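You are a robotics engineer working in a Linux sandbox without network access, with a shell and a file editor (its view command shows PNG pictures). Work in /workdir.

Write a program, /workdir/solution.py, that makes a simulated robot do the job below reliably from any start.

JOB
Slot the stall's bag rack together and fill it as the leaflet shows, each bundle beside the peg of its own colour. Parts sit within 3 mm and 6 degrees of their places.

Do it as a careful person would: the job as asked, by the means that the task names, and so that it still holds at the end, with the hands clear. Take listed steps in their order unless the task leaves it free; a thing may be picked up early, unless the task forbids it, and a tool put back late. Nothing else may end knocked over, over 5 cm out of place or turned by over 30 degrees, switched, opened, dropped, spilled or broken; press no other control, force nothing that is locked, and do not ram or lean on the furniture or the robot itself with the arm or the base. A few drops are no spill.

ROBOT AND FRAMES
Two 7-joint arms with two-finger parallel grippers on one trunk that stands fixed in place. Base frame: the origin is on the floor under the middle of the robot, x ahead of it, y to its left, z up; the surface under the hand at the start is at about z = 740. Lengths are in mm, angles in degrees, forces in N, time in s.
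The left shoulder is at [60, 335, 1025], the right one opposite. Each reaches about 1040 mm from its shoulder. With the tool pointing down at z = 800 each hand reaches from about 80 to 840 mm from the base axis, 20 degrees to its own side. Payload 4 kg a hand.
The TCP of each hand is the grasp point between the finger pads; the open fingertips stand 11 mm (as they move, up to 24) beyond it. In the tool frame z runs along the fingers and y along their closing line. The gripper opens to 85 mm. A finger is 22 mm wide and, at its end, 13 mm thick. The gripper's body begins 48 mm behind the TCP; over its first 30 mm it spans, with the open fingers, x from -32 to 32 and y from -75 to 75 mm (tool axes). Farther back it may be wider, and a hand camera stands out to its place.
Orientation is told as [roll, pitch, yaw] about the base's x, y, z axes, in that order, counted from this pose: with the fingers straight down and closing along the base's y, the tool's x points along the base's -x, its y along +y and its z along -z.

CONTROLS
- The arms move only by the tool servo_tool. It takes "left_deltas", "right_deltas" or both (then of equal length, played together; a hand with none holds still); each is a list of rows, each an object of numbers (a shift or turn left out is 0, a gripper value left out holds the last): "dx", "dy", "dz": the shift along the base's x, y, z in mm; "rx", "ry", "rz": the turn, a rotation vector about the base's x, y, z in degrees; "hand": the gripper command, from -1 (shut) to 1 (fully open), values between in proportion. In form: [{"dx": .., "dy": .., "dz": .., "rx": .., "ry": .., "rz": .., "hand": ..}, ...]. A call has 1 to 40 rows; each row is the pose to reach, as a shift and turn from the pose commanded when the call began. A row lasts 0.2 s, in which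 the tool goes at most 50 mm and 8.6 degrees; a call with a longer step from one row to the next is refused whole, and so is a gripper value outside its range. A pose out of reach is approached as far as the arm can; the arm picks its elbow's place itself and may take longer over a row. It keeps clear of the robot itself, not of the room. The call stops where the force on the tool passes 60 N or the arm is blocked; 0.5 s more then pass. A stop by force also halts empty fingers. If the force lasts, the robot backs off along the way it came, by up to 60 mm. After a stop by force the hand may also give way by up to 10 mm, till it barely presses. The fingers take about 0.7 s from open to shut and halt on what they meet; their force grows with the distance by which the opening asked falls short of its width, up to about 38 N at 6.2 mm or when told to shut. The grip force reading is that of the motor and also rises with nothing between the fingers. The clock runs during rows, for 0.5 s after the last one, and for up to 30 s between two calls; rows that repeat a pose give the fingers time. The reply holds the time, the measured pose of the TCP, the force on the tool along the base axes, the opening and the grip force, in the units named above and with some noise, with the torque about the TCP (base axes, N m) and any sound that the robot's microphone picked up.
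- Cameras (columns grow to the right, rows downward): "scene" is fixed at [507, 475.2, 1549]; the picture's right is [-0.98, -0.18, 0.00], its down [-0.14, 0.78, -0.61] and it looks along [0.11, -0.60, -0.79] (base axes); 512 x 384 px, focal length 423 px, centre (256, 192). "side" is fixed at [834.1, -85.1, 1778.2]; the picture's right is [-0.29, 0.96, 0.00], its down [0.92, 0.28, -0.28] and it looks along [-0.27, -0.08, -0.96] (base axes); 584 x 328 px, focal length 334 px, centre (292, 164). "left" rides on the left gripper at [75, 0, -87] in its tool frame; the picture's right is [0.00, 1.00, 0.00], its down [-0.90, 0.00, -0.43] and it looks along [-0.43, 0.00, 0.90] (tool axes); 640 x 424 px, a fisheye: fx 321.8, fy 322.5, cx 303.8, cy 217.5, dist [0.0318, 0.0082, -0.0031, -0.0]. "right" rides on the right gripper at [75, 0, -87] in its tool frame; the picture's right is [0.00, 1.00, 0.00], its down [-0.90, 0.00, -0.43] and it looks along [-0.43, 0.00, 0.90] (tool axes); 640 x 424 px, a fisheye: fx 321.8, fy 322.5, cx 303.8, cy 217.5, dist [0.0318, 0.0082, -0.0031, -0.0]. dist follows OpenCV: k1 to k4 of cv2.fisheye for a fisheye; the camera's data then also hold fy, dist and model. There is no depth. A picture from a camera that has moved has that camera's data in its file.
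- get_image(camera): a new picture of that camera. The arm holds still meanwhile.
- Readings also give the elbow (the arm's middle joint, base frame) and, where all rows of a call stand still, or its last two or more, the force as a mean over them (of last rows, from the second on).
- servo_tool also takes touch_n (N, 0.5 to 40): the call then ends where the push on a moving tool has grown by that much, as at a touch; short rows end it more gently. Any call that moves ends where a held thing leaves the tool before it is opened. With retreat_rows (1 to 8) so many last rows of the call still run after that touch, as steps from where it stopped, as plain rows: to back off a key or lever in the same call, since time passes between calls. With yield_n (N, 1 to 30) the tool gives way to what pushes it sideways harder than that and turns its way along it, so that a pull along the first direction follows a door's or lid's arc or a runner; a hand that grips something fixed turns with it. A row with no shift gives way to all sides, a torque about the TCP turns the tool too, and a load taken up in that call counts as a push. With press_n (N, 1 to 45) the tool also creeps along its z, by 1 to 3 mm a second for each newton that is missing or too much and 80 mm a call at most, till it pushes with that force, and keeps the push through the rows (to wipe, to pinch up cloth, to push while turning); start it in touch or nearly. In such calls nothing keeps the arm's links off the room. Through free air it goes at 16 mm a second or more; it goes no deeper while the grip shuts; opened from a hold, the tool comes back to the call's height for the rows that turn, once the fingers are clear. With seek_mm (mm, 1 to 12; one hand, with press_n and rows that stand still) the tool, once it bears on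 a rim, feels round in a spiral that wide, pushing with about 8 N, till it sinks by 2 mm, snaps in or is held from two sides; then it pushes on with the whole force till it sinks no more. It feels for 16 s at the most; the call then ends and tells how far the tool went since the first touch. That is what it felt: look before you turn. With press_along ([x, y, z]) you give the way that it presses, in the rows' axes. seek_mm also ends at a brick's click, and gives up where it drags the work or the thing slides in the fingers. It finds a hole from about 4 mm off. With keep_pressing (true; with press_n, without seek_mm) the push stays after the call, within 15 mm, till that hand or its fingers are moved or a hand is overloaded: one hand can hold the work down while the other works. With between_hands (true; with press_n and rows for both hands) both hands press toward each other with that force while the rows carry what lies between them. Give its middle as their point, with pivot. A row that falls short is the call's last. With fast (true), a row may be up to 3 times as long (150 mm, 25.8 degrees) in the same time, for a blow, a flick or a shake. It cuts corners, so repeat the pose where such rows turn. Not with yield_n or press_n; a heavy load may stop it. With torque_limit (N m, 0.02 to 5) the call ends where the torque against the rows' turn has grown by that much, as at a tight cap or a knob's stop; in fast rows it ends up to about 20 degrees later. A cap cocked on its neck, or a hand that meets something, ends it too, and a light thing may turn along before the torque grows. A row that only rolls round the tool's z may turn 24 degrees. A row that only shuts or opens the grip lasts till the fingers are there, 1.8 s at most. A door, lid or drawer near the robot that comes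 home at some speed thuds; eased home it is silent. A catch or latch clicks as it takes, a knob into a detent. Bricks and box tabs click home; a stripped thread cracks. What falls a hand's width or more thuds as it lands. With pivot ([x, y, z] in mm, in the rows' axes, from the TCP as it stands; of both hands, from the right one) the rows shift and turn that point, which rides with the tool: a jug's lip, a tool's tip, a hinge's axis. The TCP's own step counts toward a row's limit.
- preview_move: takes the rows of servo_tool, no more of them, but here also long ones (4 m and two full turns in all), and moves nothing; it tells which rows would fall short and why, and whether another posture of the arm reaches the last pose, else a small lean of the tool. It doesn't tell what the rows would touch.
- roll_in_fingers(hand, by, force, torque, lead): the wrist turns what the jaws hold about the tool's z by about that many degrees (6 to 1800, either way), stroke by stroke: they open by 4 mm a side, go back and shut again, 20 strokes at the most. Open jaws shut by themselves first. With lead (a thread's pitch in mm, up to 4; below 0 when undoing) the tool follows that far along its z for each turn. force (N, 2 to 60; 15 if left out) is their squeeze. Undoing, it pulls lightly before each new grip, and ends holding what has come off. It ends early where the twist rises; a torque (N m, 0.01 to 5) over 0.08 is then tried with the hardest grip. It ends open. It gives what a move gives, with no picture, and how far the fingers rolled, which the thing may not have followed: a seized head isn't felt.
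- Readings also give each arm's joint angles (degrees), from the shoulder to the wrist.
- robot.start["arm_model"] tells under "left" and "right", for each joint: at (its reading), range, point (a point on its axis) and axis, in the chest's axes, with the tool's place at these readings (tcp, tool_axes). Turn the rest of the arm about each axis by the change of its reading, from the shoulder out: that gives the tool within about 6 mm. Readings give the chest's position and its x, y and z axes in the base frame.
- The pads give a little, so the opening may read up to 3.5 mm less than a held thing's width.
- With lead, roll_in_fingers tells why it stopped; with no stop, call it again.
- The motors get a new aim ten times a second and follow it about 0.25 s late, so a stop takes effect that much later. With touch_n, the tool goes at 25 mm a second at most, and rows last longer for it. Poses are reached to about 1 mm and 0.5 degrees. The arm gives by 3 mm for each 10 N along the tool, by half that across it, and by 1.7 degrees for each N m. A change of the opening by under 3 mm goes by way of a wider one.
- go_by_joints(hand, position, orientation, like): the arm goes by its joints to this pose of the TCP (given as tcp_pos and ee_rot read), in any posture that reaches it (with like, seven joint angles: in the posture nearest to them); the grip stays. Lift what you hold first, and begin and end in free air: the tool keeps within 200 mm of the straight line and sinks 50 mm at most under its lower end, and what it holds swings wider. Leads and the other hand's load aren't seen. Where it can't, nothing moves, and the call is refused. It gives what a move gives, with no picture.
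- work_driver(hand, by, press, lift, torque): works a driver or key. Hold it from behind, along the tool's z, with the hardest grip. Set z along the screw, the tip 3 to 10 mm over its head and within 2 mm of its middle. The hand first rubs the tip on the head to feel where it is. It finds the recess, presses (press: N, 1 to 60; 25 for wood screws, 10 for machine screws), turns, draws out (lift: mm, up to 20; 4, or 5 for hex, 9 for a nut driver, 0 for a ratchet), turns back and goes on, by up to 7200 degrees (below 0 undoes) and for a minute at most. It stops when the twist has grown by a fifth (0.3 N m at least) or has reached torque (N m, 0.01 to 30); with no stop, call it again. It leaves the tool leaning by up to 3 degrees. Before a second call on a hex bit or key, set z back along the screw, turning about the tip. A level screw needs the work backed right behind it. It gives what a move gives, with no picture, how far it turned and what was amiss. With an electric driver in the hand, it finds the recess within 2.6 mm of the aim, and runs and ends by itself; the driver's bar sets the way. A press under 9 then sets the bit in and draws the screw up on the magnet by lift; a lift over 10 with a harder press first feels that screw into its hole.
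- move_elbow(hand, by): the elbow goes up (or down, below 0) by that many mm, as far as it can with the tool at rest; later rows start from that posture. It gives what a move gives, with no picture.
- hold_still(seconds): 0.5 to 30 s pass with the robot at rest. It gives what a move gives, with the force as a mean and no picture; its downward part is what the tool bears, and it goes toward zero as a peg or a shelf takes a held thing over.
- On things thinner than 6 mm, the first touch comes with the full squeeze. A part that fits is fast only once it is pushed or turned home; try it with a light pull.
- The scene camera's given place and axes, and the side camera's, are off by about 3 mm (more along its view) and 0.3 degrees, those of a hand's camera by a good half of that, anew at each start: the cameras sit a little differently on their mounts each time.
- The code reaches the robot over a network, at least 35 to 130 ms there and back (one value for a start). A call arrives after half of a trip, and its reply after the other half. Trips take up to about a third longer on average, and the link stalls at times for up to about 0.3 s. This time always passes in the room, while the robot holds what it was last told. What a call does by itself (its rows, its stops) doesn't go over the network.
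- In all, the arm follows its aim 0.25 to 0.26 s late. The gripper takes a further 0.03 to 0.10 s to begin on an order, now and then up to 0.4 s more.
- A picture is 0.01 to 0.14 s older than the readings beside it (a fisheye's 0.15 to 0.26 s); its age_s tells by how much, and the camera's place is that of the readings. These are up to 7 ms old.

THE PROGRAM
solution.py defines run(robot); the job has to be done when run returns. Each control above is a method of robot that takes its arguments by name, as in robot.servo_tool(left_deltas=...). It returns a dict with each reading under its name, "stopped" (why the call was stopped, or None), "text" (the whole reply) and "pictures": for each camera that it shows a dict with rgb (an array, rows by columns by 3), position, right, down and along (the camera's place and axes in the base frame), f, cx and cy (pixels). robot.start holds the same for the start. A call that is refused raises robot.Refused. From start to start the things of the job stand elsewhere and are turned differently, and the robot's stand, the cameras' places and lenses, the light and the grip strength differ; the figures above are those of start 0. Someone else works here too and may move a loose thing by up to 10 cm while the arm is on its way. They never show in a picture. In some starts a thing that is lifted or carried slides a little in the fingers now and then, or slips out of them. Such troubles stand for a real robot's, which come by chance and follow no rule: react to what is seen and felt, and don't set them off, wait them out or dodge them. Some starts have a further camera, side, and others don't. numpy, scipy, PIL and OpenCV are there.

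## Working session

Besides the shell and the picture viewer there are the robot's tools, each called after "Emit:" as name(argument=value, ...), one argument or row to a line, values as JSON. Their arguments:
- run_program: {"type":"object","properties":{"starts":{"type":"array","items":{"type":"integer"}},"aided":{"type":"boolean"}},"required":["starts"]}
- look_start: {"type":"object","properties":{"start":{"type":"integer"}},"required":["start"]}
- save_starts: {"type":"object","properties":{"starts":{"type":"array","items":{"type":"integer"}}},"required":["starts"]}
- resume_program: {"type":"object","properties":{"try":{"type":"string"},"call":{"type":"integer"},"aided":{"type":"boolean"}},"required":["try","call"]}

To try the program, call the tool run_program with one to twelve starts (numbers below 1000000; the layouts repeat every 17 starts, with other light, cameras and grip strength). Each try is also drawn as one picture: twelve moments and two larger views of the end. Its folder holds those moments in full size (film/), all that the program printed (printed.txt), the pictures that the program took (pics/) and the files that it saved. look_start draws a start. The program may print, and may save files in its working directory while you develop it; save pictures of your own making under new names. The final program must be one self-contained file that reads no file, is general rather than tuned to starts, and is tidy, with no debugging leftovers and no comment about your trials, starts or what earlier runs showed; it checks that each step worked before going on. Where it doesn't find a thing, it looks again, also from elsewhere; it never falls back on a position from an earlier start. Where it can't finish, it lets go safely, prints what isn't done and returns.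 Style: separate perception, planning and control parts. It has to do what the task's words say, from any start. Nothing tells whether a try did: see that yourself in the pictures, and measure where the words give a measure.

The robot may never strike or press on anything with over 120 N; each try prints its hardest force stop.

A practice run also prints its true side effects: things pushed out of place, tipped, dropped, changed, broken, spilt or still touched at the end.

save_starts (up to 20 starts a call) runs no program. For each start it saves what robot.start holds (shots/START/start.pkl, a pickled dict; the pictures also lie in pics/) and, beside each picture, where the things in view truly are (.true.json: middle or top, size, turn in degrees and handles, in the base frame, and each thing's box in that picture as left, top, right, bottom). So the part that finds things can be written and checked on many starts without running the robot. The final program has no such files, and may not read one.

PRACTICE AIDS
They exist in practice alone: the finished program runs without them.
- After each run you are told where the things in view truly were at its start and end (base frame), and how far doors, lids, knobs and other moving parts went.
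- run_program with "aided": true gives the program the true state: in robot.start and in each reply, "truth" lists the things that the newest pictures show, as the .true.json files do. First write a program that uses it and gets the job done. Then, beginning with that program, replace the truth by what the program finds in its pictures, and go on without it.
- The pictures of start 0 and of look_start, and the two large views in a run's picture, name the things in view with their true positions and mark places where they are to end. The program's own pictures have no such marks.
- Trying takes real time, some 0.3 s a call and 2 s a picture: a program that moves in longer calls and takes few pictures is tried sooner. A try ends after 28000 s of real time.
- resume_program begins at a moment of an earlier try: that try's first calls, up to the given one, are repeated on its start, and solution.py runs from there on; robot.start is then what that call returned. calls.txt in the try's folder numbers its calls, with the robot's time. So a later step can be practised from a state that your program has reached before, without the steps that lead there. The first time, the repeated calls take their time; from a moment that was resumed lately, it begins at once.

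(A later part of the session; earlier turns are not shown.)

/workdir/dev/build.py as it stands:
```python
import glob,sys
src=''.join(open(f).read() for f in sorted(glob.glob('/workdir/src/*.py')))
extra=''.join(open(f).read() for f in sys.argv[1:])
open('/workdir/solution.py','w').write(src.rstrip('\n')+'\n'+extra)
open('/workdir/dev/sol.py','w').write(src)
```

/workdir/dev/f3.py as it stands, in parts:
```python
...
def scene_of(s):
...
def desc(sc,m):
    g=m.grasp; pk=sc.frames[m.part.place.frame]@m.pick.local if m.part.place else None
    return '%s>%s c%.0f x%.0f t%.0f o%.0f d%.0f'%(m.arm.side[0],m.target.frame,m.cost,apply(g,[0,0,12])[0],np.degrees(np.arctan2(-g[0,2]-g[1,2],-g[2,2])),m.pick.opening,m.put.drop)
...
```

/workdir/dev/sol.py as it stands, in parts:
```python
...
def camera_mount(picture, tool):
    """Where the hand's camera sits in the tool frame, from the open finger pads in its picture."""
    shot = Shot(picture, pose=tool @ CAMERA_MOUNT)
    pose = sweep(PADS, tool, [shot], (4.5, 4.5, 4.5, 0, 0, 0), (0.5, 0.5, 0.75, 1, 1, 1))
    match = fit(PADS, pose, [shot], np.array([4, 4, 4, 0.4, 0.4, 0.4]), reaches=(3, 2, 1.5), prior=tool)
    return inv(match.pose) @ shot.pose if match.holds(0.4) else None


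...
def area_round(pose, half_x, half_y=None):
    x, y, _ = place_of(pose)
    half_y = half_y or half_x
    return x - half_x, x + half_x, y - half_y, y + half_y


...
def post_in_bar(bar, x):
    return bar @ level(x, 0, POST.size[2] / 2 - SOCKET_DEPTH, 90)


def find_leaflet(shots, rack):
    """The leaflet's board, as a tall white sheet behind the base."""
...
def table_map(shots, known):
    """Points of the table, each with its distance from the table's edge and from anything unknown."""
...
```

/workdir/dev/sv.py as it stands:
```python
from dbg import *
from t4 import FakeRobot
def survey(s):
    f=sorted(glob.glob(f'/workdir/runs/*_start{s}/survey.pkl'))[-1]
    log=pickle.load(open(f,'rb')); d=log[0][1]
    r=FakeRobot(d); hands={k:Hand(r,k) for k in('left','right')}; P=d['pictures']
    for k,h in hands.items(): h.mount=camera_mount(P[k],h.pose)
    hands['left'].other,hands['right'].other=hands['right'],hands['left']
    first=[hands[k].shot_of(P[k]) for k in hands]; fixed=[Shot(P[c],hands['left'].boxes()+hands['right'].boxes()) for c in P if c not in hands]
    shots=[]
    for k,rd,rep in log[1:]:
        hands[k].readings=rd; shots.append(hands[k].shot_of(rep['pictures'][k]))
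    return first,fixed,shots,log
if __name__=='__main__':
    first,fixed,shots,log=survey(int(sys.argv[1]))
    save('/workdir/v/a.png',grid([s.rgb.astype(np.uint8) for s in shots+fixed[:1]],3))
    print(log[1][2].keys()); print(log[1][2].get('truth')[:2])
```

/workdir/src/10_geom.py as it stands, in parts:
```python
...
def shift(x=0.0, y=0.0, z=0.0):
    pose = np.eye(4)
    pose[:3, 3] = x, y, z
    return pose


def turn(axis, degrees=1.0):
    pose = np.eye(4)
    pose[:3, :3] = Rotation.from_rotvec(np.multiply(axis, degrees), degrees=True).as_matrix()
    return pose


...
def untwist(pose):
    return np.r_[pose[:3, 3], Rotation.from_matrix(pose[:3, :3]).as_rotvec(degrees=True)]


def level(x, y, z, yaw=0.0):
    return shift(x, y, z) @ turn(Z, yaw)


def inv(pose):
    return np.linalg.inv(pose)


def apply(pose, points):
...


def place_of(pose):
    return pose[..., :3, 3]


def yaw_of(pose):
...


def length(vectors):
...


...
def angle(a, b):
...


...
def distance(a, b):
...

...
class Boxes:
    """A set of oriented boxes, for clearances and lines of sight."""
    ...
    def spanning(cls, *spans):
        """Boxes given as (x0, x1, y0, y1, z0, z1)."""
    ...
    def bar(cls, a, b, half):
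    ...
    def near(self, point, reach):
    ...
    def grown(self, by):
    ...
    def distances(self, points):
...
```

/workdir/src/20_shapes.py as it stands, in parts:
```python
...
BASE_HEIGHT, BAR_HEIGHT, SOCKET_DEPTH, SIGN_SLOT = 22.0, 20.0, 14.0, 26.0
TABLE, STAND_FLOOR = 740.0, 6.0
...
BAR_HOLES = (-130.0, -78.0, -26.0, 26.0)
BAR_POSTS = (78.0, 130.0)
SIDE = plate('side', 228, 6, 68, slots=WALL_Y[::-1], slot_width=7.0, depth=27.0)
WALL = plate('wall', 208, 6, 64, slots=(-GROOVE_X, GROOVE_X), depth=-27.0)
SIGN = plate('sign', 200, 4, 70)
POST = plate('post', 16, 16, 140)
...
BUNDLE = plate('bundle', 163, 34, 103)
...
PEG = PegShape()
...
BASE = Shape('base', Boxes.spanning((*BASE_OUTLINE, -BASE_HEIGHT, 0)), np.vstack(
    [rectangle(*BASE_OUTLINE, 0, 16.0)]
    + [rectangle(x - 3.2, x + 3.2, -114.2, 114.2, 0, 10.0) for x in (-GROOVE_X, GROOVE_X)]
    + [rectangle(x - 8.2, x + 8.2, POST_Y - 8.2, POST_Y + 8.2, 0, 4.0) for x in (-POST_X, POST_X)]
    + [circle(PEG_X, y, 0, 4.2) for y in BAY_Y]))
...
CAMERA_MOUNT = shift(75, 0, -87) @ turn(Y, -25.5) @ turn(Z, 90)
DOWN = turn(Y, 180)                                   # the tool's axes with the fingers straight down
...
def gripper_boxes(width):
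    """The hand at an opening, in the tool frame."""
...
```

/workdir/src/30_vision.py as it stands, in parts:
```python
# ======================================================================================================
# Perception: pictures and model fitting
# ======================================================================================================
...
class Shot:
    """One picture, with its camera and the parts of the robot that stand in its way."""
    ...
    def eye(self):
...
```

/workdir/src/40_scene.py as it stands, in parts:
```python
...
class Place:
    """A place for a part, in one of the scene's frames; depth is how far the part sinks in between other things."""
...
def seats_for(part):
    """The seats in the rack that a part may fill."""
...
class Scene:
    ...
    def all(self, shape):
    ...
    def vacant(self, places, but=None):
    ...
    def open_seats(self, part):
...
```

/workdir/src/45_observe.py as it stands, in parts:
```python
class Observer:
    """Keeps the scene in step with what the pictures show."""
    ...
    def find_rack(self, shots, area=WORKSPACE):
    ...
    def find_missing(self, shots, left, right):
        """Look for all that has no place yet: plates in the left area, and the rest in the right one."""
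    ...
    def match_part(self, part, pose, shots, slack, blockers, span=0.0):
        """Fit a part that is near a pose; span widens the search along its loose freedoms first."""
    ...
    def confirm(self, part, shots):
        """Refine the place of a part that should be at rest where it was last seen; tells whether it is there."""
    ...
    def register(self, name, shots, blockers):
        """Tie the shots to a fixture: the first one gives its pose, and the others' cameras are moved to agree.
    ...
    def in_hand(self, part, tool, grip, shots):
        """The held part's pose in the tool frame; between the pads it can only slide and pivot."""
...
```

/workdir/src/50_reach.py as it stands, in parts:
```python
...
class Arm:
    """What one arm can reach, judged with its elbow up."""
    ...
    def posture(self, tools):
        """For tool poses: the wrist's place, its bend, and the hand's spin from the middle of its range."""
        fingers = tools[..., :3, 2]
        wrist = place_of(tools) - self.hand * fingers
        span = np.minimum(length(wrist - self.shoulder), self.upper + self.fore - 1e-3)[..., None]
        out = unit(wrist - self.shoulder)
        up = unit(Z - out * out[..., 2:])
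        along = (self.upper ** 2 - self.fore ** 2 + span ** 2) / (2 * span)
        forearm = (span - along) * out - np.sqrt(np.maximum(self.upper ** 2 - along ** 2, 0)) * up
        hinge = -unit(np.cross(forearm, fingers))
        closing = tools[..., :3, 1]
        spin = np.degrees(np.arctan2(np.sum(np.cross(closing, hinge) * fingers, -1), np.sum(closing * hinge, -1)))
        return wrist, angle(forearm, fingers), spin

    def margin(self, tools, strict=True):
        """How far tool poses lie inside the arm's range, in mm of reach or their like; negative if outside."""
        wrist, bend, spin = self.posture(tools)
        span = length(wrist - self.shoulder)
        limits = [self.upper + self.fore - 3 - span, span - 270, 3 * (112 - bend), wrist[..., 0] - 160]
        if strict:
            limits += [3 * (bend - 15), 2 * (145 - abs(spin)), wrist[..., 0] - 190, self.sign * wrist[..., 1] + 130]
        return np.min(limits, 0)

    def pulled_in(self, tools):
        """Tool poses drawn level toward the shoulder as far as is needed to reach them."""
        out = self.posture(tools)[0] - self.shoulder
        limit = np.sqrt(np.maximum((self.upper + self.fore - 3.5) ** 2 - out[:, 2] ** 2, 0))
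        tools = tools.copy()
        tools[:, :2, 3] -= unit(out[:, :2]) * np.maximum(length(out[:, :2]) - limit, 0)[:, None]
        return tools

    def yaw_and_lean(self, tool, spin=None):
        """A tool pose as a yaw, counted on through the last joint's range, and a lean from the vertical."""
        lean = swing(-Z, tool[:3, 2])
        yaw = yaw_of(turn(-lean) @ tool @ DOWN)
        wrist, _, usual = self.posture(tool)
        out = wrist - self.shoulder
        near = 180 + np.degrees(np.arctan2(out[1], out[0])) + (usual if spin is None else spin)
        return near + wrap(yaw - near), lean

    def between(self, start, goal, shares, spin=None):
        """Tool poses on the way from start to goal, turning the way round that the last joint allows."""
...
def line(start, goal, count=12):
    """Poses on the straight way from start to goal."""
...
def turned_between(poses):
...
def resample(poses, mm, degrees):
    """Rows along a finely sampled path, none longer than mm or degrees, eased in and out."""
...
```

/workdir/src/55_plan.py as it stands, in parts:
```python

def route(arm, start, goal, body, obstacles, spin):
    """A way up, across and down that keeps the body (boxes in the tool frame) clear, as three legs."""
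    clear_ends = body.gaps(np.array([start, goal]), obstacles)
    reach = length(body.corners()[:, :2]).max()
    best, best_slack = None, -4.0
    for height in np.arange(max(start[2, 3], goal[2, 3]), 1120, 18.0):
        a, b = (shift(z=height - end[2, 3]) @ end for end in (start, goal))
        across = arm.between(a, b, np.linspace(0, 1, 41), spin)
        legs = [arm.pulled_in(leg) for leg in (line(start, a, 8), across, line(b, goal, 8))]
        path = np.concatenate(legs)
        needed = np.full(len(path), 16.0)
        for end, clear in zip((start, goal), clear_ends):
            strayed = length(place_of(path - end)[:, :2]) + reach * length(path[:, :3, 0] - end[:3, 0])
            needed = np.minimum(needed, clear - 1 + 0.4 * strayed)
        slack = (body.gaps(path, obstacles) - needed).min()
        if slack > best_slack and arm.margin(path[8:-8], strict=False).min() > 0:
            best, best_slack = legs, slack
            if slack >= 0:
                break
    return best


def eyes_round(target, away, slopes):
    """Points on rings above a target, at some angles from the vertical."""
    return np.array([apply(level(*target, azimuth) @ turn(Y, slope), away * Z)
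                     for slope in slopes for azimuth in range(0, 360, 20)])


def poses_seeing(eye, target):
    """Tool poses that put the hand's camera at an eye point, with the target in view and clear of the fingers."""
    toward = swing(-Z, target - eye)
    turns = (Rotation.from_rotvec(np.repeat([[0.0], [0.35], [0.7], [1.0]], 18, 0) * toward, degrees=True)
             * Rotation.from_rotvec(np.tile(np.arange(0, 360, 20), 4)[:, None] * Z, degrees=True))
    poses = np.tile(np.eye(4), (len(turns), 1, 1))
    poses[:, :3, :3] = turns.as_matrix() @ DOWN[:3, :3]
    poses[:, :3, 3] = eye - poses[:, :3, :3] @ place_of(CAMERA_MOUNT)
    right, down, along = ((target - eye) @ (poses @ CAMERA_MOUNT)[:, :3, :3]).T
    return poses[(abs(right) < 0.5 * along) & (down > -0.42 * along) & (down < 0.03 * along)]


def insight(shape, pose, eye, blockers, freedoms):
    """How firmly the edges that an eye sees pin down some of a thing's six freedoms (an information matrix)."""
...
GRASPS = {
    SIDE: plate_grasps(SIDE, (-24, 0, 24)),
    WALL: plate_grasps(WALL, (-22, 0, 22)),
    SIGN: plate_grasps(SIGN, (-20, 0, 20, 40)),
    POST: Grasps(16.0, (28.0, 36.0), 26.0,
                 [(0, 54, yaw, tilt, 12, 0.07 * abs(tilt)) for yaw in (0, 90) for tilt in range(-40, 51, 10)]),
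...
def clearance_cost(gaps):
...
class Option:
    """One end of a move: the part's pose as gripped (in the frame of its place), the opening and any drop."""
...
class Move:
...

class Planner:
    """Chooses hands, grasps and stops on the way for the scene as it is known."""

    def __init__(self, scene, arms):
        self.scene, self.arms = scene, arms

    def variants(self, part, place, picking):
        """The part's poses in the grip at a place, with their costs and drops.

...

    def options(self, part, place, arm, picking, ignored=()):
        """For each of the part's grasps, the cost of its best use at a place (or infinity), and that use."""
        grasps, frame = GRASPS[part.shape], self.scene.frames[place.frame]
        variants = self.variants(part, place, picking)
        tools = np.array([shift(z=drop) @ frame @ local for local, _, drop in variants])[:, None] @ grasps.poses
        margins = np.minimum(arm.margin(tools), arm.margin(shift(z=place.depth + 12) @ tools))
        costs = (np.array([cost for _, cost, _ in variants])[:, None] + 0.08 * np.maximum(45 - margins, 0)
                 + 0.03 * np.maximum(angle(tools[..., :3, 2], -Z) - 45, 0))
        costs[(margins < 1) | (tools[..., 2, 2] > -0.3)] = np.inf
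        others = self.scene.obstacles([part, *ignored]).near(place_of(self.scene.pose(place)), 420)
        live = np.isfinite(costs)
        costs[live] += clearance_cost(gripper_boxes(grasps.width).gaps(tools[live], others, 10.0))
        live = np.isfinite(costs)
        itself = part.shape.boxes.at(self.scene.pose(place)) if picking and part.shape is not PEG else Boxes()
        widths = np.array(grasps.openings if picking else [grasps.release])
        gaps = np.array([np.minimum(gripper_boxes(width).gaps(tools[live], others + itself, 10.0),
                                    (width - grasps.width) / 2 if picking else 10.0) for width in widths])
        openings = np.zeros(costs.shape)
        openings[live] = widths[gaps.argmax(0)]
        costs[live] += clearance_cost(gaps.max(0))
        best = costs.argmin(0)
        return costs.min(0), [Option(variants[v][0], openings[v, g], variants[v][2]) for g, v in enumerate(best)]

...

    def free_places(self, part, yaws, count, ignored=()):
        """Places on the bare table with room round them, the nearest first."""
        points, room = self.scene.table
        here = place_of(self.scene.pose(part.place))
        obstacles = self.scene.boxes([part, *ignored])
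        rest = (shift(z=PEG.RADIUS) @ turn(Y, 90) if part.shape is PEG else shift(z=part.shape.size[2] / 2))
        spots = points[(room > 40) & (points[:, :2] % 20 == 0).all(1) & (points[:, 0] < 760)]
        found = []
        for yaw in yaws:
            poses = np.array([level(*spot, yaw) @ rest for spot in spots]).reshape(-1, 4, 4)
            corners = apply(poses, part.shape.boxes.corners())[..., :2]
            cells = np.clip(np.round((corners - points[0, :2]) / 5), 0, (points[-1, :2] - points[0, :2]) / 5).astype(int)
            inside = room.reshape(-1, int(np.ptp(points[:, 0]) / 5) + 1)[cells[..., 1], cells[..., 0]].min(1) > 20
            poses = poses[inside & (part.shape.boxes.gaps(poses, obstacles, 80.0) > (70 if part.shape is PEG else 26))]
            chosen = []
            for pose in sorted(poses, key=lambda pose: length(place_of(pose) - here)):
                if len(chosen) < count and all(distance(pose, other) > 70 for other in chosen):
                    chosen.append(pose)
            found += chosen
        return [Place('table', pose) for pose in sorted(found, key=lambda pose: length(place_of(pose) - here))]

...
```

```bash
cd /workdir; python3 - <<'E'
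p='src/50_reach.py'; s=open(p).read()
s=s.replace('''        """For tool poses: the wrist's place, its bend, and the hand's spin from the middle of its range."""''','''        """For tool poses: the wrist's place, its bend, the hand's spin from the middle of its range, the forearm."""''')
s=s.replace("return wrist, angle(forearm, fingers), spin\n","return wrist, angle(forearm, fingers), spin, forearm\n")
s=s.replace("wrist, bend, spin = self.posture(tools)","wrist, bend, spin, _ = self.posture(tools)")
s=s.replace("wrist, _, usual = self.posture(tool)","wrist, _, usual, _ = self.posture(tool)")
s=s.replace('''    def pulled_in(self, tools):''','''    def gaps(self, tools, body, others):
        """Clearance of the hand (a body in the tool frame) and of the forearm from other boxes, up to 80 mm."""
        wrist, _, _, forearm = self.posture(tools)
        along = [others.distances(wrist - share * forearm).min(1) - 50 for share in np.linspace(0, 1, 6)]
        return np.min([body.gaps(tools, others, 80.0), *along], 0)

    def parked(self):
        """A pose out to the arm's own side, from which the other arm is free to work."""
        return level(430, self.shoulder[1] + self.sign * 130, TABLE + 290, 180 + self.sign * 20) @ DOWN

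    def pulled_in(self, tools):''')
open(p,'w').write(s)

p='src/55_plan.py'; s=open(p).read()
a=s.index('def route'); b=s.index('def eyes_round')
s=s[:a]+'''def route(arm, start, goal, body, obstacles, other_arm, spin):
    """A way up, across and down that keeps the body (boxes in the tool frame) clear, as three legs."""
    ends = np.array([start, goal])
    clear_ends, apart = body.gaps(ends, obstacles), min(40.0, arm.gaps(ends[:1], body, other_arm)[0] - 5)
    reach = length(body.corners()[:, :2]).max()
    best, best_slack = None, -4.0
    for height in np.arange(max(start[2, 3], goal[2, 3]), 1140, 15.0):
        a, b = (shift(z=height - end[2, 3]) @ end for end in ends)
        across = arm.between(a, b, np.linspace(0, 1, 41), spin)
        legs = [arm.pulled_in(leg) for leg in (line(start, a, 8), across, line(b, goal, 8))]
        path = np.concatenate(legs)
        needed = np.full(len(path), 24.0)
        for end, clear in zip(ends, clear_ends):
            strayed = length(place_of(path - end)[:, :2]) + reach * length(path[:, :3, 0] - end[:3, 0])
            needed = np.minimum(needed, clear - 1 + 0.4 * strayed)
        slack = (body.gaps(path, obstacles) - needed).min()
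        if (slack > best_slack and arm.margin(path[8:-8], strict=False).min() > 0
                and arm.gaps(path, body, other_arm).min() > apart):
            best, best_slack = legs, slack
            if slack >= 0:
                break
    return best


'''+s[b:]
s=s.replace('''    right, down, along = ((target - eye) @ (poses @ CAMERA_MOUNT)[:, :3, :3]).T
    return poses[(abs(right) < 0.5 * along) & (down > -0.42 * along) & (down < 0.03 * along)]
''','''    return poses[in_view(poses, target)]


def in_view(tools, target):
    cameras = tools @ CAMERA_MOUNT
    right, down, along = np.einsum('ni,nij->jn', target - place_of(cameras), cameras[:, :3, :3])
    return (abs(right) < 0.5 * along) & (down > -0.42 * along) & (down < 0.03 * along)
''')
a=s.index('    def options(self'); b=s.index('    def free_places')
s=s[:a]+'''    def options(self, part, place, arm, picking, ignored=(), poses=None):
        """For each of the part's grasps, the cost of its best use at a place (or infinity), and that use."""
        grasps, frame = GRASPS[part.shape], self.scene.frames[place.frame]
        variants = self.variants(part, place, picking)
        poses = grasps.poses if poses is None else poses
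        tools = np.array([shift(z=drop) @ frame @ local for local, _, drop in variants])[:, None] @ poses
        margins = np.minimum(arm.margin(tools), arm.margin(shift(z=place.depth + 12) @ tools))
        costs = (np.array([cost for _, cost, _ in variants])[:, None] + 0.08 * np.maximum(45 - margins, 0)
                 + 0.03 * np.maximum(angle(tools[..., :3, 2], -Z) - 45, 0) + 0.01 * np.maximum(-arm.sign * tools[..., 1, 3], 0))
        costs[(margins < 1) | (tools[..., 2, 2] > -0.3)] = np.inf
        others = self.scene.obstacles([part, *ignored]).near(place_of(self.scene.pose(place)), 420)
        live = np.isfinite(costs)
        costs[live] += clearance_cost(gripper_boxes(grasps.width).gaps(tools[live], others, 10.0))
        live = np.isfinite(costs)
        itself = part.shape.boxes.at(self.scene.pose(place)) if picking and part.shape is not PEG else Boxes()
        widths = np.array(grasps.openings if picking else [grasps.release])
        gaps = np.array([np.minimum(gripper_boxes(width).gaps(tools[live], others + itself, 10.0),
                                    (width - grasps.width) / 2 if picking else 10.0) for width in widths])
        openings = np.zeros(costs.shape)
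        openings[live] = widths[gaps.argmax(0)]
        costs[live] += clearance_cost(gaps.max(0))
        best = costs.argmin(0)
        return costs.min(0), [Option(variants[v][0], openings[v, g], variants[v][2]) for g, v in enumerate(best)]

    def put_with(self, part, arm, grasp, places):
        """The best of some places, with its option, for a part that is held by a grasp; None if there is none."""
        found = [(*self.options(part, place, arm, False, poses=grasp[None]), place) for place in places]
        costs, options, place = min(found, key=lambda entry: entry[0][0], default=([np.inf], None, None))
        return (place, options[0]) if np.isfinite(costs[0]) else None

    def moves(self, part, stops, ignored=()):
        """The cheapest chain of moves that takes a part to one of the last stops, by way of the earlier ones.

        The stops are given as lists of places; the search takes in one more list at a time, from the last.
        """
        known = {}

        def at(place, arm, picking):
            if (place, arm, picking) not in known:
                known[place, arm, picking] = self.options(part, place, arm, picking, ignored)
            return known[place, arm, picking]

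        def hop(source, target):
            found = []
            for arm in self.arms:
                pick_costs, picks = at(source, arm, True)
                if np.isfinite(pick_costs).any():
                    put_costs, puts = at(target, arm, False)
                    costs = pick_costs + put_costs + GRASPS[part.shape].costs
                    g = costs.argmin()
                    if np.isfinite(costs[g]):
                        found.append(Move(part, arm, GRASPS[part.shape].poses[g], picks[g], target, puts[g], costs[g]))
            return min(found, key=lambda move: move.cost, default=None)

        def cheapest(source, onward):
            return min(([move, *rest] for target, rest in onward if (move := hop(source, target))),
                       key=cost_of, default=None)

        if not any(np.isfinite(at(part.place, arm, True)[0]).any() for arm in self.arms):
            return None
        onward = [(place, []) for place in stops[-1]]
        for places in stops[-2::-1]:
            if (chain := cheapest(part.place, onward)) and cost_of(chain) < 45:
                return chain
            onward += [(place, chain) for place in places if (chain := cheapest(place, onward))]
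        return cheapest(part.place, onward)

'''+s[b:]
s=s.replace('''class Planner:''','''def cost_of(chain):
    return sum(move.cost + 12 for move in chain) if chain else np.inf


class Planner:''')
a=s.index('    def free_places')
s=s[:a]+'''    def free_places(self, part, yaws, count, keep_off=Boxes()):
        """Places on the bare table with room round them, the nearest first."""
        points, room = self.scene.table
        here = place_of(self.scene.pose(part.place)) if part.place else place_of(self.scene.frames['rack'])
        obstacles = self.scene.boxes([part]) + keep_off
        rest = shift(z=PEG.RADIUS) @ turn(Y, 90) if part.shape is PEG else shift(z=part.shape.size[2] / 2)
        spots = points[(room > 40) & (points[:, :2] % 20 == 0).all(1) & (points[:, 0] < 720)]
        found = []
        for yaw in yaws:
            poses = np.array([level(*spot, yaw) @ rest for spot in spots]).reshape(-1, 4, 4)
            corners = apply(poses, part.shape.boxes.corners())[..., :2]
            cells = np.clip(np.round((corners - points[0, :2]) / 5), 0, (points[-1, :2] - points[0, :2]) / 5).astype(int)
            inside = room.reshape(-1, int(np.ptp(points[:, 0]) / 5) + 1)[cells[..., 1], cells[..., 0]].min(1) > 20
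            poses = poses[inside & (part.shape.boxes.gaps(poses, obstacles, 80.0) > (70 if part.shape is PEG else 30))]
            chosen = []
            for pose in sorted(poses, key=lambda pose: length(place_of(pose) - here)):
                if len(chosen) < count and all(distance(pose, other) > 70 for other in chosen):
                    chosen.append(pose)
            found += chosen
        return [Place('table', pose) for pose in sorted(found, key=lambda pose: length(place_of(pose) - here))]

    def stops_for(self, part):
        """Where a part can be set down to be gripped anew, as lists in the order in which it would pass them."""
        scene = self.scene
        if part.shape is PEG:
            holes = scene.vacant([Place('bar', shift(x, 0, PEG.HALF), SOCKET_DEPTH) for x in BAR_HOLES])
            if any(other.seat for other in scene.parts):
                return [self.free_places(part, range(0, 360, 90), 2), holes]
            return [[Place('rack', level(0, 0, PEG.RADIUS, yaw) @ turn(Y, 90)) for yaw in range(0, 360, 90)], holes]
        if part.shape is BUNDLE:
            return [self.free_places(part, (0, 90), 2, BASE.boxes.grown(40).at(scene.frames['rack']))]
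        if part.shape is POST:
            return [scene.vacant([Place('bar', post_in_bar(np.eye(4), x), SOCKET_DEPTH) for x in BAR_POSTS])]
        height = STAND_FLOOR + part.shape.size[2] / 2
        return [scene.vacant([Place('stand', shift(0, y, height), SOCKET_DEPTH) for y in scene.slots])]

    def chain(self, part, stops):
        """The moves that bring a part to one of the last stops, led by any that clear bundles out of its way."""
        best = self.moves(part, stops)
        if cost_of(best) < 45 * len(best or ()):
            return best
        here = self.scene.pose(part.place)
        loose = [other for other in self.scene.all(BUNDLE) if other is not part and other.place and not other.seat
                 and BUNDLE.boxes.at(self.scene.pose(other.place)).distances(place_of(here)[None]).min() < 130]
        keep_off = part.shape.boxes.grown(90).at(here) + BASE.boxes.grown(60).at(self.scene.frames['rack'])
        aside = {other: self.moves(other, [self.free_places(other, (0, 90), 3, keep_off)]) for other in loose}
        for count in (1, 2):
            for blockers in itertools.combinations([other for other in loose if aside[other]], count):
                if rest := self.moves(part, stops, blockers):
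                    best = min(best, [aside[other][0] for other in blockers] + rest, key=cost_of)
        return best

    def to_seat(self, part):
        """A chain of moves into the rack; of like seats the farthest is filled first, so as not to hide the others."""
        seats = sorted(self.scene.open_seats(part), key=lambda seat: -round(self.scene.pose(seat)[0, 3] / 30))
        return self.chain(part, [*self.stops_for(part), seats[:1]])

    def watchposts(self, arm, present, part, pose, tool, working):
        """Poses from which an idle hand's camera adds most to the working hand's own view of a part, best first."""
        blockers = self.scene.boxes([part]) + working
        target = place_of(pose) - 0.3 * part.shape.size[2] * Z
        closing = abs(tool[:3, 1] @ pose[:3, :3]) > 0.7
        freedoms = np.r_[~closing, closing]
        own = insight(part.shape, pose, place_of(tool @ CAMERA_MOUNT), blockers, freedoms) + 0.05 * np.eye(freedoms.sum())
        obstacles = self.scene.obstacles() + Boxes.spanning((0, 1500, -1500, 1500, TABLE, TABLE + 110))
        swept = working.at(shift(z=-40)) + working.at(shift(z=40))
        body, found = gripper_boxes(85), []
        choices = [poses_seeing(eye, target) for eye in eyes_round(target, 320, (30, 45, 58))]
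        for poses in [present[None][in_view(present[None], target)], *choices]:
            poses = poses[arm.margin(poses) > 20]
            poses = poses[body.gaps(poses, obstacles, 40.0) > 30]
            poses = poses[arm.gaps(poses, body, swept) > 50]
            if len(poses):
                seen = insight(part.shape, pose, place_of(poses[0] @ CAMERA_MOUNT), blockers, freedoms)
                effort = (length(place_of(poses - present)) / 1500 + length((poses - present)[:, :3, 0]) / 8
                          + np.maximum(60 - arm.margin(poses), 0) / 200)
                merit = np.log(np.linalg.eigvalsh(own + seen)[0]) - effort.min() + 0.3 * (effort.min() < 0.02)
                found.append((merit, poses[effort.argmin()]))
        return [pose for _, pose in sorted(found, key=lambda entry: -entry[0])]
'''
open(p,'w').write(s)
E
cat > src/60_control.py <<'E'


# ======================================================================================================
# Control
# ======================================================================================================

class Setback(Exception):
    """A step did not work out; the job looks again and plans anew."""


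class Hand:
    """One hand: its readings, its camera, what it holds and its basic moves."""

    def __init__(self, robot, side):
        self.robot, self.side, self.readings = robot, side, robot.start
        self.arm = Arm(side, robot.start['arm_model'][side], np.array(robot.start['chest position']))
        self.mount = CAMERA_MOUNT
        self.other = None
        self.part = None
        self.grip = np.eye(4)         # the held part's pose in the tool frame

    def reading(self, name):
        return np.array(self.readings[f'{self.side}_{name}'], float)

    @property
    def pose(self):
        roll, pitch, yaw = self.reading('ee_rot')
        return shift(*self.reading('tcp_pos')) @ turn(Z, yaw) @ turn(Y, pitch) @ turn(X, roll) @ DOWN

    @property
    def width(self):
        return float(self.reading('width'))

    @property
    def spin(self):
        return -self.arm.sign * self.reading('joint angles')[6]

    def holds(self, shape):
        return -min(3.5, 0.6 * GRASPS[shape].width) < self.width - GRASPS[shape].width < 3

    def body(self, width=None):
        """The hand with what it holds, in the tool frame."""
        return gripper_boxes(width or self.width) + (self.part.shape.boxes.at(self.grip) if self.part else Boxes())

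    def boxes(self):
        """The room that the hand and its arm take up."""
        elbow, wrist = self.reading('elbow'), apply(self.pose, -self.arm.hand * Z)
        return (gripper_boxes(self.width).at(self.pose) + Boxes.bar(wrist, elbow, 45)
                + Boxes.bar(elbow, self.arm.shoulder, 50))

    def shot_of(self, picture):
        return Shot(picture, self.boxes().grown(1.0) + self.other.boxes(), self.pose @ self.mount)

    def look(self):
        return self.shot_of(self.robot.get_image(camera=self.side)['pictures'][self.side])

    def servo(self, poses, opening=None, **options):
        """Play poses as the rows of one call; tells whether the hand got to the last of them."""
        start, rows = self.pose, []
        for pose in poses:
            six = np.r_[place_of(pose) - place_of(start), untwist(pose @ inv(start))[3:]]
            rows.append(dict(zip(('dx', 'dy', 'dz', 'rx', 'ry', 'rz'), np.round(six, 3).tolist())))
            if opening is not None:
                rows[-1]['hand'] = float(np.clip(opening / 42.5 - 1, -1, 1))
        self.readings = self.other.readings = self.robot.servo_tool(**{f'{self.side}_deltas': rows}, **options)
        missed = untwist(inv(poses[-1]) @ self.pose)
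        if self.readings['stopped'] or length(missed[:3]) > 2: print('   servo', self.side, missed.round(1), self.reading('wrist_force'), (self.readings['stopped'] or '')[:70])  # DBG
        return not self.readings['stopped'] and length(missed[:3]) < 6 and length(missed[3:]) < 3

    def follow(self, legs, opening=None, mm=40.0, degrees=7.0, **options):
        """Follow finely sampled paths one after the other, coming to rest between them."""
        rows, last = [], self.pose
        for leg in legs:
            if distance(last, leg[-1]) > 0.05 or turned_between(np.array([last, *leg])).sum() > 0.05:
                rows += [*resample(np.array([last, *leg]), mm, degrees), leg[-1]]
                last = leg[-1]
        rows = np.array([*rows, last])
        turned = turned_between(np.array([self.pose, *rows])).cumsum()
        calls = np.maximum(np.arange(len(rows)) // 40, 0) if turned[-1] < 150 else (turned // 140).astype(int)
        parts = [piece for call in np.unique(calls)
                 for piece in np.array_split(rows[calls == call], (np.sum(calls == call) + 39) // 40)]
        return all(self.servo(piece, opening, **options) for piece in parts)

    def glide(self, goal, **options):
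        """Go straight to a pose nearby."""
        return self.follow([self.arm.pulled_in(line(self.pose, goal))], **options)

    def feel(self, goal, force, mm=5.0):
        """Go straight to a pose, gently, unless something pushes back with this force."""
        return self.glide(goal, mm=mm, degrees=2.0, touch_n=force)

    def rise(self, by, force=15.0):
        return self.feel(shift(z=by) @ self.pose, force)

    def press(self, force, seek=None):
        """Push straight down; with seek, feel round for the way in first."""
        self.servo([self.pose] * 3, press_n=force, press_along=[0, 0, -1], **({'seek_mm': seek} if seek else {}))

    def open(self, width):
        self.servo([self.pose] * 2, width)

    def shut(self):
        self.open(0.0)
E
cat > src/70_job.py <<'E'


# ======================================================================================================
# The job
# ======================================================================================================

class Job:
    HOVER = 18.0                      # how far above its first possible contact a held part is looked at

    def __init__(self, robot):
        self.robot = robot
        self.left, self.right = Hand(robot, 'left'), Hand(robot, 'right')
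        self.left.other, self.right.other = self.right, self.left
        self.scene = Scene()
        self.observer = Observer(self.scene)
        self.planner = Planner(self.scene, [self.left.arm, self.right.arm])

    def hand_of(self, arm):
        return self.left if arm is self.left.arm else self.right

    # ---- getting about

    def way(self, hand, goal, opening=None):
        return route(hand.arm, hand.pose, hand.arm.pulled_in(goal[None])[0], hand.body(opening), self.scene.obstacles(),
                     hand.other.boxes(), hand.spin)

    def travel(self, hand, goal, opening=None):
        """Take a hand to a pose by a clear way, sending the other hand aside if need be."""
        legs = self.way(hand, goal, opening)
        if legs is None and (aside := self.way(hand.other, hand.other.arm.parked())):
            hand.other.follow(aside)
            legs = self.way(hand, goal, opening)
        if legs is None:
            raise Setback(f'no clear way for the {hand.side} hand')
        arrived = hand.follow(legs, opening)
        self.check_grip(hand)
        if not arrived:
            raise Setback(f'the {hand.side} hand fell short')

    def check_grip(self, hand):
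        if hand.part and not hand.holds(hand.part.shape):
            part, hand.part = hand.part, None
            part.held = False
            raise Setback(f'the {part} slipped out')

    # ---- looking

    def fixed_shots(self, pictures):
        arms = self.left.boxes() + self.right.boxes()
        return [Shot(picture, arms) for name, picture in pictures.items() if name not in ('left', 'right')]

    def tour(self, hand, stops):
        """Pictures from above, at stops given as x, y and yaw."""
        shots = []
        for x, y, yaw in stops:
            goal = level(x, y, TABLE + 250, yaw) @ DOWN
            while hand.arm.margin(goal) < 10 and goal[0, 3] > 400:
                goal = shift(-10) @ goal
            self.travel(hand, goal, 85.0)
            shots.append(hand.look())
        return shots

    def survey(self):
        """Find the base, and then everything round it."""
        scene, pictures = self.scene, self.robot.start['pictures']
        for hand in (self.left, self.right):
            mount = camera_mount(pictures[hand.side], hand.pose)
            hand.mount = hand.mount if mount is None else mount
        first = [hand.shot_of(pictures[hand.side]) for hand in (self.left, self.right)] + self.fixed_shots(pictures)
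        self.observer.find_rack(first)
        if match := find_leaflet(first, scene.frames['rack']):
            scene.frames['leaflet'] = match.pose
        x, y, _ = place_of(BASE.boxes.at(scene.frames['rack']).poses[0])
        shots = self.tour(self.left, [(x - 80, y + 250, 90), (x + 100, y + 250, 90), (x + 60, y + 230, 180), (x, y + 300, 270)])
        shots += self.tour(self.right, [(x, y - 60, 90), (x - 130, y - 350, 90), (x, y - 350, 90), (x + 130, y - 350, 90),
                                        (x + 120, y - 300, 180), (x + 100, y - 230, 270), (x - 80, y - 230, 270)])
        self.observer.find_rack(shots, area_round(scene.frames['rack'], 260))
        self.observer.find_missing(shots, (x - 280, x + 300, y + 100, y + 460), (x - 280, x + 400, y - 560, y - 100))
        scene.table = table_map(first + shots, scene.boxes())
        print('missing', [str(part) for part in scene.parts if not part.place], list(scene.frames))  # DBG

    def watch(self, hand, part):
        """Bring the other hand to where it sees the part that this one holds; tells whether there is such a place."""
        watcher = hand.other
        posts = self.planner.watchposts(watcher.arm, watcher.pose, part, hand.pose @ hand.grip, hand.pose, hand.boxes())
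        for post in posts[:6]:
            if distance(post, watcher.pose) < 0.01 and watcher.width > 80:
                return True
            if legs := self.way(watcher, post, 85.0):
                return watcher.follow(legs, 85.0)
        return False

    # ---- one move

    def pick(self, hand, move):
        """Look at the part from above, grip it and lift it clear."""
        scene, part = self.scene, move.part
        planned = scene.pose(part.place)
        tool = scene.frames[part.place.frame] @ move.pick.local @ move.grasp
        height = max(45.0, TABLE + BUNDLE.size[2] + 40 - tool[2, 3])
        self.travel(hand, shift(z=height) @ tool, move.pick.opening)
        for above in (35.0, 0.0) if height > 75 else (0.0,):
            if not self.observer.confirm(part, [hand.look()]):
                part.place = None
                raise Setback(f'the {part} is not where it was')
            moved = scene.pose(part.place) @ inv(planned)
            if distance(moved @ tool, tool) > 6 or length(untwist(moved)[3:]) > 12:
                raise Setback(f'the {part} has moved')
            goal = shift(z=above) @ moved @ tool
            hand.glide(shift(z=hand.pose[2, 3] - goal[2, 3] - 3) @ goal)
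            if not hand.feel(goal, 6.0):
                hand.rise(40.0)
                raise Setback(f'the fingers met something on their way to the {part}')
        hand.shut()
        if not hand.holds(part.shape):
            hand.open(move.pick.opening)
            hand.rise(50.0)
            raise Setback(f'the fingers missed the {part}')
        depth = part.place.depth
        hand.part, hand.grip = part, inv(move.grasp)
        part.place, part.seat, part.held = None, None, True
        lifted = hand.rise(depth + 10, 20.0)
        self.check_grip(hand)
        if not lifted:
            raise Setback(f'the {part} is stuck')

    def sight(self, hand, target, watched):
        """Measure the held part's pose in the fingers, and return the pose of the target's frame as this hand sees it."""
        scene, part = self.scene, hand.part
        shots = [hand.look()] + ([hand.other.look()] if watched else [])
        frame = scene.frames[target.frame]
        if target.frame in ('rack', 'bar'):
            fast = [other for other in scene.parts if other.seat and other.shape in (SIDE, WALL, POST)]
            blockers = scene.boxes([target.frame, *fast]) + part.shape.boxes.at(hand.pose @ hand.grip).grown(1.0)
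            found = self.observer.register(target.frame, shots, blockers)
            if found is None:
                raise Setback(f'the {target.frame} is not where it was')
            frame, shots = found
            scene.frames[target.frame] = level(*place_of(frame)[:2], scene.frames[target.frame][2, 3], yaw_of(frame))
        grip = self.observer.in_hand(part, hand.pose, hand.grip, shots)
        if grip is not None:
            hand.grip = grip
        return frame

    def put(self, hand, target, option):
        """Set the held part into a place and let go of it."""
        scene, part = self.scene, hand.part
        hover = shift(z=max(target.depth, option.drop) + self.HOVER)
        self.travel(hand, hover @ scene.frames[target.frame] @ option.local @ inv(hand.grip))
        watched = self.watch(hand, part)
        for attempt in range(4):
            for _ in range(3):
                frame = self.sight(hand, target, watched)
                frame = level(*place_of(frame), yaw_of(frame))
                goal = frame @ option.local @ inv(hand.grip)
                error = untwist(inv(hand.pose @ hand.grip) @ hover @ frame @ option.local)
                print('   error', error.round(1))  # DBG
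                hand.glide(hover @ goal, mm=10.0, degrees=3.0)
                self.check_grip(hand)
                if length(error[:2]) < 2.5 and length(error[3:]) < 1.5:
                    break
            if self.insert(hand, shift(z=option.drop) @ goal, target, option):
                break
            hand.feel(hover @ goal, 25.0)
            self.check_grip(hand)
        else:
            raise Setback(f'the {part} does not go in')
        hand.open(option.opening)
        hand.part, part.held, part.place = None, False, Place(target.frame, option.local, target.depth)
        hand.rise(45.0)
        return watched

    def insert(self, hand, goal, target, option):
        """Lower the held part to a tool pose, feeling for the way in where it bears early; tells whether it got there."""
        def short():
            return hand.pose[2, 3] - goal[2, 3]

        if option.drop:
            return hand.feel(goal, 8.0)
        for _ in range(3):
            hand.feel(shift(z=-short() - 3) @ hand.pose, 8.0, 3.0)
            self.check_grip(hand)
            print('   short', round(short(), 1), (place_of(hand.pose) - place_of(goal)).round(1))  # DBG
            if short() < 3 or not target.depth:
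                break
            before = short()
            hand.press(15.0, seek=3.0)
            self.check_grip(hand)
            print('   sought', round(short(), 1), (place_of(hand.pose) - place_of(goal)).round(1))  # DBG
            if short() < 3 or short() > before - 2:
                break
        if short() < 3 and target.depth and hand.part.shape is not BUNDLE:
            hand.press(18.0)
            print('   pressed', round(short(), 1), (place_of(hand.pose) - place_of(goal)).round(1))  # DBG
        return short() < 3

    def verify(self, hand, part, target, watched):
        """Measure where a part has come to rest; it counts as seated only if it sits as it should."""
        scene = self.scene
        shots = [hand.look()] + ([hand.other.look()] if watched else [])
        frame = scene.frames[target.frame]
        if target.frame == 'rack':
            fast = [other for other in scene.parts if other.seat and other.shape in (SIDE, WALL, POST)]
            frame, shots = self.observer.register('rack', shots, scene.boxes(['rack', *fast])) or (frame, shots)
        meant = frame @ part.place.local
        match = self.observer.match_part(part, meant, shots, np.array([3, 1.9, 3, 1.9, 1.9, 1.9]), scene.boxes([part]), 5.0)
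        if match is None:
            part.place = None
            raise Setback(f'the {part} is not where it was put')
        error = untwist(inv(meant) @ match.pose)
        print('   verify', round(match.support, 2), match.count, error.round(1))  # DBG
        if any(distance(scene.pose(seat), scene.pose(target)) < 1 for seat in seats_for(part)):
            part.seat = part.place

    def make(self, move):
        hand = self.hand_of(move.arm)
        print('MOVE', move.part, hand.side, move.target.frame, round(move.cost), 'drop', move.put.drop, 't', self.left.readings['t'])  # DBG
        self.pick(hand, move)
        watched = self.put(hand, move.target, move.put)
        self.verify(hand, move.part, move.target, watched)

    # ---- the steps

    def upright_pegs(self):
        """Stand any fallen peg in the bar while the bare base still leaves room to turn it."""
        scene = self.scene
        while fallen := [peg for peg in scene.all(PEG) if scene.pose(peg.place)[2, 2] < 0.9]:
            chains = [self.planner.chain(peg, self.planner.stops_for(peg)) for peg in fallen]
            self.make(min(chains, key=cost_of)[0])

    def step(self, shape):
        while todo := [part for part in self.scene.all(shape) if not part.seat]:
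            chains = [chain for part in todo if (chain := self.planner.to_seat(part))]
            if not chains:
                raise Setback(f'no way to bring the {todo[0]} into the rack')
            self.make((chains[0] if shape is BUNDLE else min(chains, key=cost_of))[0])

    def do(self):
        self.survey()
        self.upright_pegs()
        for shape in (SIDE, WALL, PEG, POST, SIGN, BUNDLE):
            self.step(shape)
        for hand in (self.left, self.right):
            self.travel(hand, hand.arm.parked(), 85.0)


def run(robot):
    try:
        Job(robot).do()
    except Setback as setback:
        print('Not done:', setback)
E
python3 dev/build.py; cd dev; cat > f4.py <<'E'
from f3 import *
if __name__=='__main__':
  for s in map(int,sys.argv[1:]):
    sc,arms=scene_of(s); pl=Planner(sc,arms); t0=time.time(); print('==',s)
    def do(m):
        m.part.place=Place(m.target.frame,m.put.local,m.target.depth)
        if any(distance(sc.pose(seat), sc.pose(m.target)) < 1 for seat in seats_for(m.part)): m.part.seat=m.part.place
    nm=lambda m:(m.part.colour[0]+m.part.shape.name[0]+':' if m.part.shape in (PEG,BUNDLE) else '')+desc(sc,m)
    out=[]
    for _ in range(8):
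        fallen=[p for p in sc.all(PEG) if sc.pose(p.place)[2,2]<.9]
        if not fallen: break
        ch=min([pl.chain(p,pl.stops_for(p)) for p in fallen],key=cost_of)
        if not ch: out.append('NONE '+str([str(p) for p in fallen])); break
        out.append(nm(ch[0])+(str(place_of(ch[0].target.local)[:2].round()) if ch[0].target.frame=='table' else '')); do(ch[0])
    if out: print('   early',' | '.join(out))
    for shp in (SIDE,WALL,PEG,POST,SIGN,BUNDLE):
        out=[]; cs=[]
        for _ in range(9):
            todo=[p for p in sc.all(shp) if not p.seat]
            if not todo: break
            chs=[c for p in todo if (c:=pl.to_seat(p))]
            if not chs: out.append('NONE '+str(todo[0])); cs.append(99); todo[0].place=todo[0].seat=sc.open_seats(todo[0])[0]; continue
            m=(chs[0] if shp is BUNDLE else min(chs,key=cost_of))[0]; out.append(nm(m)); cs.append(m.cost+20*(m.target.frame!='rack')); do(m)
        if max(cs)>(22 if shp is BUNDLE else 12): print('  ',shp.name,' | '.join(out))
    print('   t',round(time.time()-t0))
E
python3 f4.py 0 1 2 3 4 5 6 7 8 > /tmp/a.txt 2>&1 & python3 f4.py 9 10 11 12 13 14 15 16 > /tmp/b.txt 2>&1; wait; cat /tmp/a.txt /tmp/b.txt
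```

```text
== 0
   t 6
== 1
   early rb:l>table c9 x-42 t-24 o68 d0[540. 480.] | NONE ['orange peg']
   peg pp:r>rack c3 x0 t10 o32 d0 | gp:r>rack c11 x0 t6 o32 d0 | NONE red peg | NONE orange peg
   t 6
== 2
   peg rp:r>rack c4 x0 t10 o32 d0 | gp:r>rack c4 x-1 t-15 o32 d0 | pp:r>rack c5 x0 t10 o32 d0 | op:r>rack c12 x0 t6 o32 d0
   t 5
== 3
   peg pp:r>rack c4 x0 t10 o32 d0 | op:r>rack c4 x0 t10 o32 d0 | rp:r>rack c9 x0 t6 o32 d0 | gp:r>bar c12 x-8 t-45 o26 d0 | gp:r>rack c4 x-0 t-10 o32 d0
   bundle rb:r>rack c22 x40 t-0 o46 d27 | gb:r>rack c25 x-0 t-0 o68 d21 | pb:r>rack c14 x-0 t-0 o68 d21 | ob:r>rack c15 x-0 t-0 o68 d21
   t 6
== 4
   early gp:r>rack c17 x6 t105 o32 d0 | gp:l>bar c15 x-7 t-60 o32 d0 | rb:l>table c25 x-42 t-24 o68 d0[520. 440.] | NONE ['purple peg']
   peg gp:r>rack c4 x0 t10 o32 d0 | op:r>rack c4 x-0 t-10 o32 d0 | NONE red peg | NONE purple peg
   bundle rb:l>rack c20 x-0 t-0 o54 d27 | gb:r>rack c33 x-20 t-0 o68 d21 | pb:r>rack c14 x-0 t-0 o68 d21 | ob:r>rack c14 x-0 t-0 o68 d21
   t 10
== 5
   t 5
== 6
   early pp:r>rack c15 x-4 t-90 o26 d0 | pp:r>bar c14 x8 t45 o32 d0
   side r>rack c15 x-24 t-40 o30 d0 | l>rack c2 x-24 t-0 o30 d0
   sign l>stand c7 x-20 t20 o30 d0 | r>rack c7 x-20 t-20 o30 d0
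   t 5
== 7
   early rb:l>table c11 x43 t36 o68 d0[700. 420.] | pp:r>rack c9 x-4 t-90 o32 d0 | pp:r>bar c14 x-7 t-60 o32 d0
   peg pp:r>rack c4 x-0 t-10 o32 d0 | op:r>rack c5 x-0 t-10 o32 d0 | gp:r>rack c9 x-0 t-6 o32 d0 | NONE red peg
   t 9
== 8
   peg gp:r>rack c3 x-0 t-10 o32 d0 | pp:r>rack c5 x-0 t-10 o32 d0 | op:r>rack c7 x-1 t-15 o32 d0 | NONE red peg
   t 9
== 9
   bundle rb:r>rack c19 x-0 t-0 o54 d27 | gb:r>rack c29 x-0 t-0 o68 d21 | pb:r>rack c14 x-0 t-0 o68 d21 | ob:r>rack c14 x-0 t-0 o68 d21
   t 5
== 10
   early NONE ['red peg', 'purple peg']
   peg gp:r>rack c3 x-0 t-10 o32 d0 | op:r>rack c4 x-0 t-10 o32 d0 | NONE red peg | NONE purple peg
   t 10
== 11
   early NONE ['red peg']
   peg gp:r>rack c4 x-1 t-15 o32 d0 | pp:r>rack c5 x-0 t-10 o32 d0 | op:r>rack c6 x-0 t-10 o32 d0 | NONE red peg
   t 6
== 12
   early pp:r>rack c10 x4 t90 o32 d0 | pp:l>bar c19 x7 t60 o32 d0 | rp:r>rack c11 x-6 t-105 o32 d0 | rp:l>bar c19 x7 t60 o32 d0
   t 5
== 13
   peg gp:r>rack c5 x-0 t-10 o32 d0 | rp:r>rack c6 x-0 t-10 o32 d0 | op:r>rack c8 x0 t10 o32 d0 | ob:r>table c1 x-0 t-0 o46 d0 | pp:r>bar c8 x1 t15 o32 d0 | pp:r>rack c7 x-0 t-10 o32 d0
   t 9
== 14
   early pp:r>rack c15 x-4 t-90 o26 d0 | pp:l>bar c16 x8 t45 o32 d0 | rb:r>table c1 x-0 t-0 o46 d0[ 660. -400.] | NONE ['red peg']
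   peg gp:r>rack c3 x-0 t-10 o32 d0 | pp:r>rack c4 x0 t10 o32 d0 | op:r>rack c6 x-0 t-10 o32 d0 | NONE red peg
   t 11
== 15
   peg gp:r>rack c3 x-0 t-10 o32 d0 | pp:r>rack c4 x-0 t-10 o32 d0 | op:r>rack c4 x-0 t-10 o32 d0 | NONE red peg
   sign l>stand c6 x-20 t-0 o30 d0 | l>rack c8 x-20 t40 o22 d0
   bundle rb:r>rack c27 x-41 t-12 o54 d33 | gb:r>rack c30 x2 t24 o68 d24 | pb:r>rack c14 x-0 t-0 o68 d21 | ob:r>rack c14 x-0 t-0 o68 d21
   t 10
== 16
   early op:r>rack c17 x-6 t-105 o32 d0 | op:l>bar c20 x7 t60 o32 d0 | NONE ['purple peg']
   peg rp:r>rack c4 x-0 t-10 o32 d0 | gp:r>rack c5 x-0 t-10 o32 d0 | op:r>rack c8 x-0 t-10 o32 d0 | NONE purple peg
   t 11
```

```bash
cd /workdir; cat > dev/wrap.py <<'E'


import pickle, traceback, time
np.set_printoptions(precision=2, suppress=True, linewidth=200)
_run = run
class Recorder:
    def __init__(s, robot):
        s._r = robot; s.start = robot.start; s.Refused = robot.Refused; s.log = [('start', {}, s._slim(robot.start))]; s.n = 0
    def _slim(s, rep):
        rep = dict(rep)
        if rep.get('pictures'):
            rep['pictures'] = {k: dict(p, rgb=cv2.imencode('.png', np.asarray(p['rgb'], np.uint8), [cv2.IMWRITE_PNG_COMPRESSION, 1])[1]) for k, p in rep['pictures'].items()}
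        return rep
    def __getattr__(s, name):
        def call(**kw):
            rep = getattr(s._r, name)(**kw)
            s.log.append((name, kw, s._slim(rep)))
            return rep
        return call
def run(robot):
    import builtins
    rec = Recorder(robot); out = open('dbg.txt', 'w')
    def pr(*a, **k):
        builtins.print('[%d]' % (len(rec.log) - 1), *a, file=out, flush=True)
        if not str(a[0]).startswith(('  ', 'MOVE', 'missing')): builtins.print(*a)
    globals()['print'] = pr
    t0 = time.time()
    try:
        _run(rec)
    except Exception:
        pr('CRASH', traceback.format_exc()[-900:])
    finally:
        pr('real', round(time.time() - t0), 'cpu', round(time.process_time()), 'calls', len(rec.log))
        pickle.dump(rec.log, open('log.pkl', 'wb'))
E
python3 dev/build.py dev/wrap.py
```

```text
(no output)
```

Emit:
run_program(
  starts=[0],
  aided=true,
)

```text
start 0: the program ran to its end; ended at 122 s after 50 calls; force stops 0; side effects: cr side1 is still touched; picture: runs/008_start0/film.png
truly, at the start (base frame, mm): rack base middle [581.0, -138.0, 751.0], turned -90.0 degrees; cross wall middle [460.0, 125.0, 778.0], turned -90.0 degrees; cross wall middle [500.0, 125.0, 778.0], turned -90.0 degrees; cross wall middle [540.0, 125.0, 778.0], turned -90.0 degrees; cross wall middle [580.0, 125.0, 778.0], turned -90.0 degrees; cross wall middle [620.0, 125.0, 778.0], turned -90.0 degrees; slotted side middle [660.0, 125.0, 780.0], turned -90.0 degrees; slotted side middle [700.0, 125.0, 780.0], turned -90.0 degrees; stall sign middle [742.0, 125.0, 781.0], turned -90.0 degrees; sign post middle [671.0, -320.0, 816.0], turned -90.0 degrees; sign post middle [723.0, -320.0, 816.0], turned -90.0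 degrees; orange bag bundle middle [604.0, -501.0, 791.0], turned -93.0 degrees; orange marker peg middle [515.0, -320.0, 763.0], turned -90.0 degrees; purple bag bundle middle [460.0, -493.0, 791.0], turned -70.0 degrees; purple marker peg middle [619.0, -320.0, 763.0], turned -90.0 degrees; green bag bundle middle [764.0, -421.0, 791.0], turned -26.0 degrees
truly, at the end (base frame, mm): rack base middle [581.0, -138.0, 751.0], turned -90.0 degrees; cross wall middle [460.0, 125.0, 778.0], turned -90.0 degrees; cross wall middle [500.0, 125.0, 778.0], turned -90.0 degrees; cross wall middle [540.0, 125.0, 778.0], turned -90.0 degrees; cross wall middle [580.0, 125.0, 778.0], turned -90.0 degrees; cross wall middle [620.0, 125.0, 778.0], turned -90.0 degrees; slotted side middle [568.0, -211.0, 782.0], turned 0.0 degrees; slotted side middle [701.0, 125.0, 804.0], turned -90.0 degrees; stall sign middle [742.0, 125.0, 781.0], turned -90.0 degrees; sign post middle [671.0, -320.0, 816.0], turned -90.0 degrees; sign post middle [723.0, -320.0, 816.0], turned -90.0 degrees; orange bag bundle middle [604.0, -501.0, 791.0], turned -93.0 degrees; orange marker peg middle [515.0, -320.0, 763.0], turned -90.0 degrees; purple bag bundle middle [460.0, -493.0, 791.0], turned -70.0 degrees; purple marker peg middle [619.0, -320.0, 763.0], turned -90.0 degrees; green bag bundle middle [764.0, -421.0, 791.0], turned -26.0 degrees
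Not done: no clear way for the left hand
real 138 cpu 30 calls 51
```

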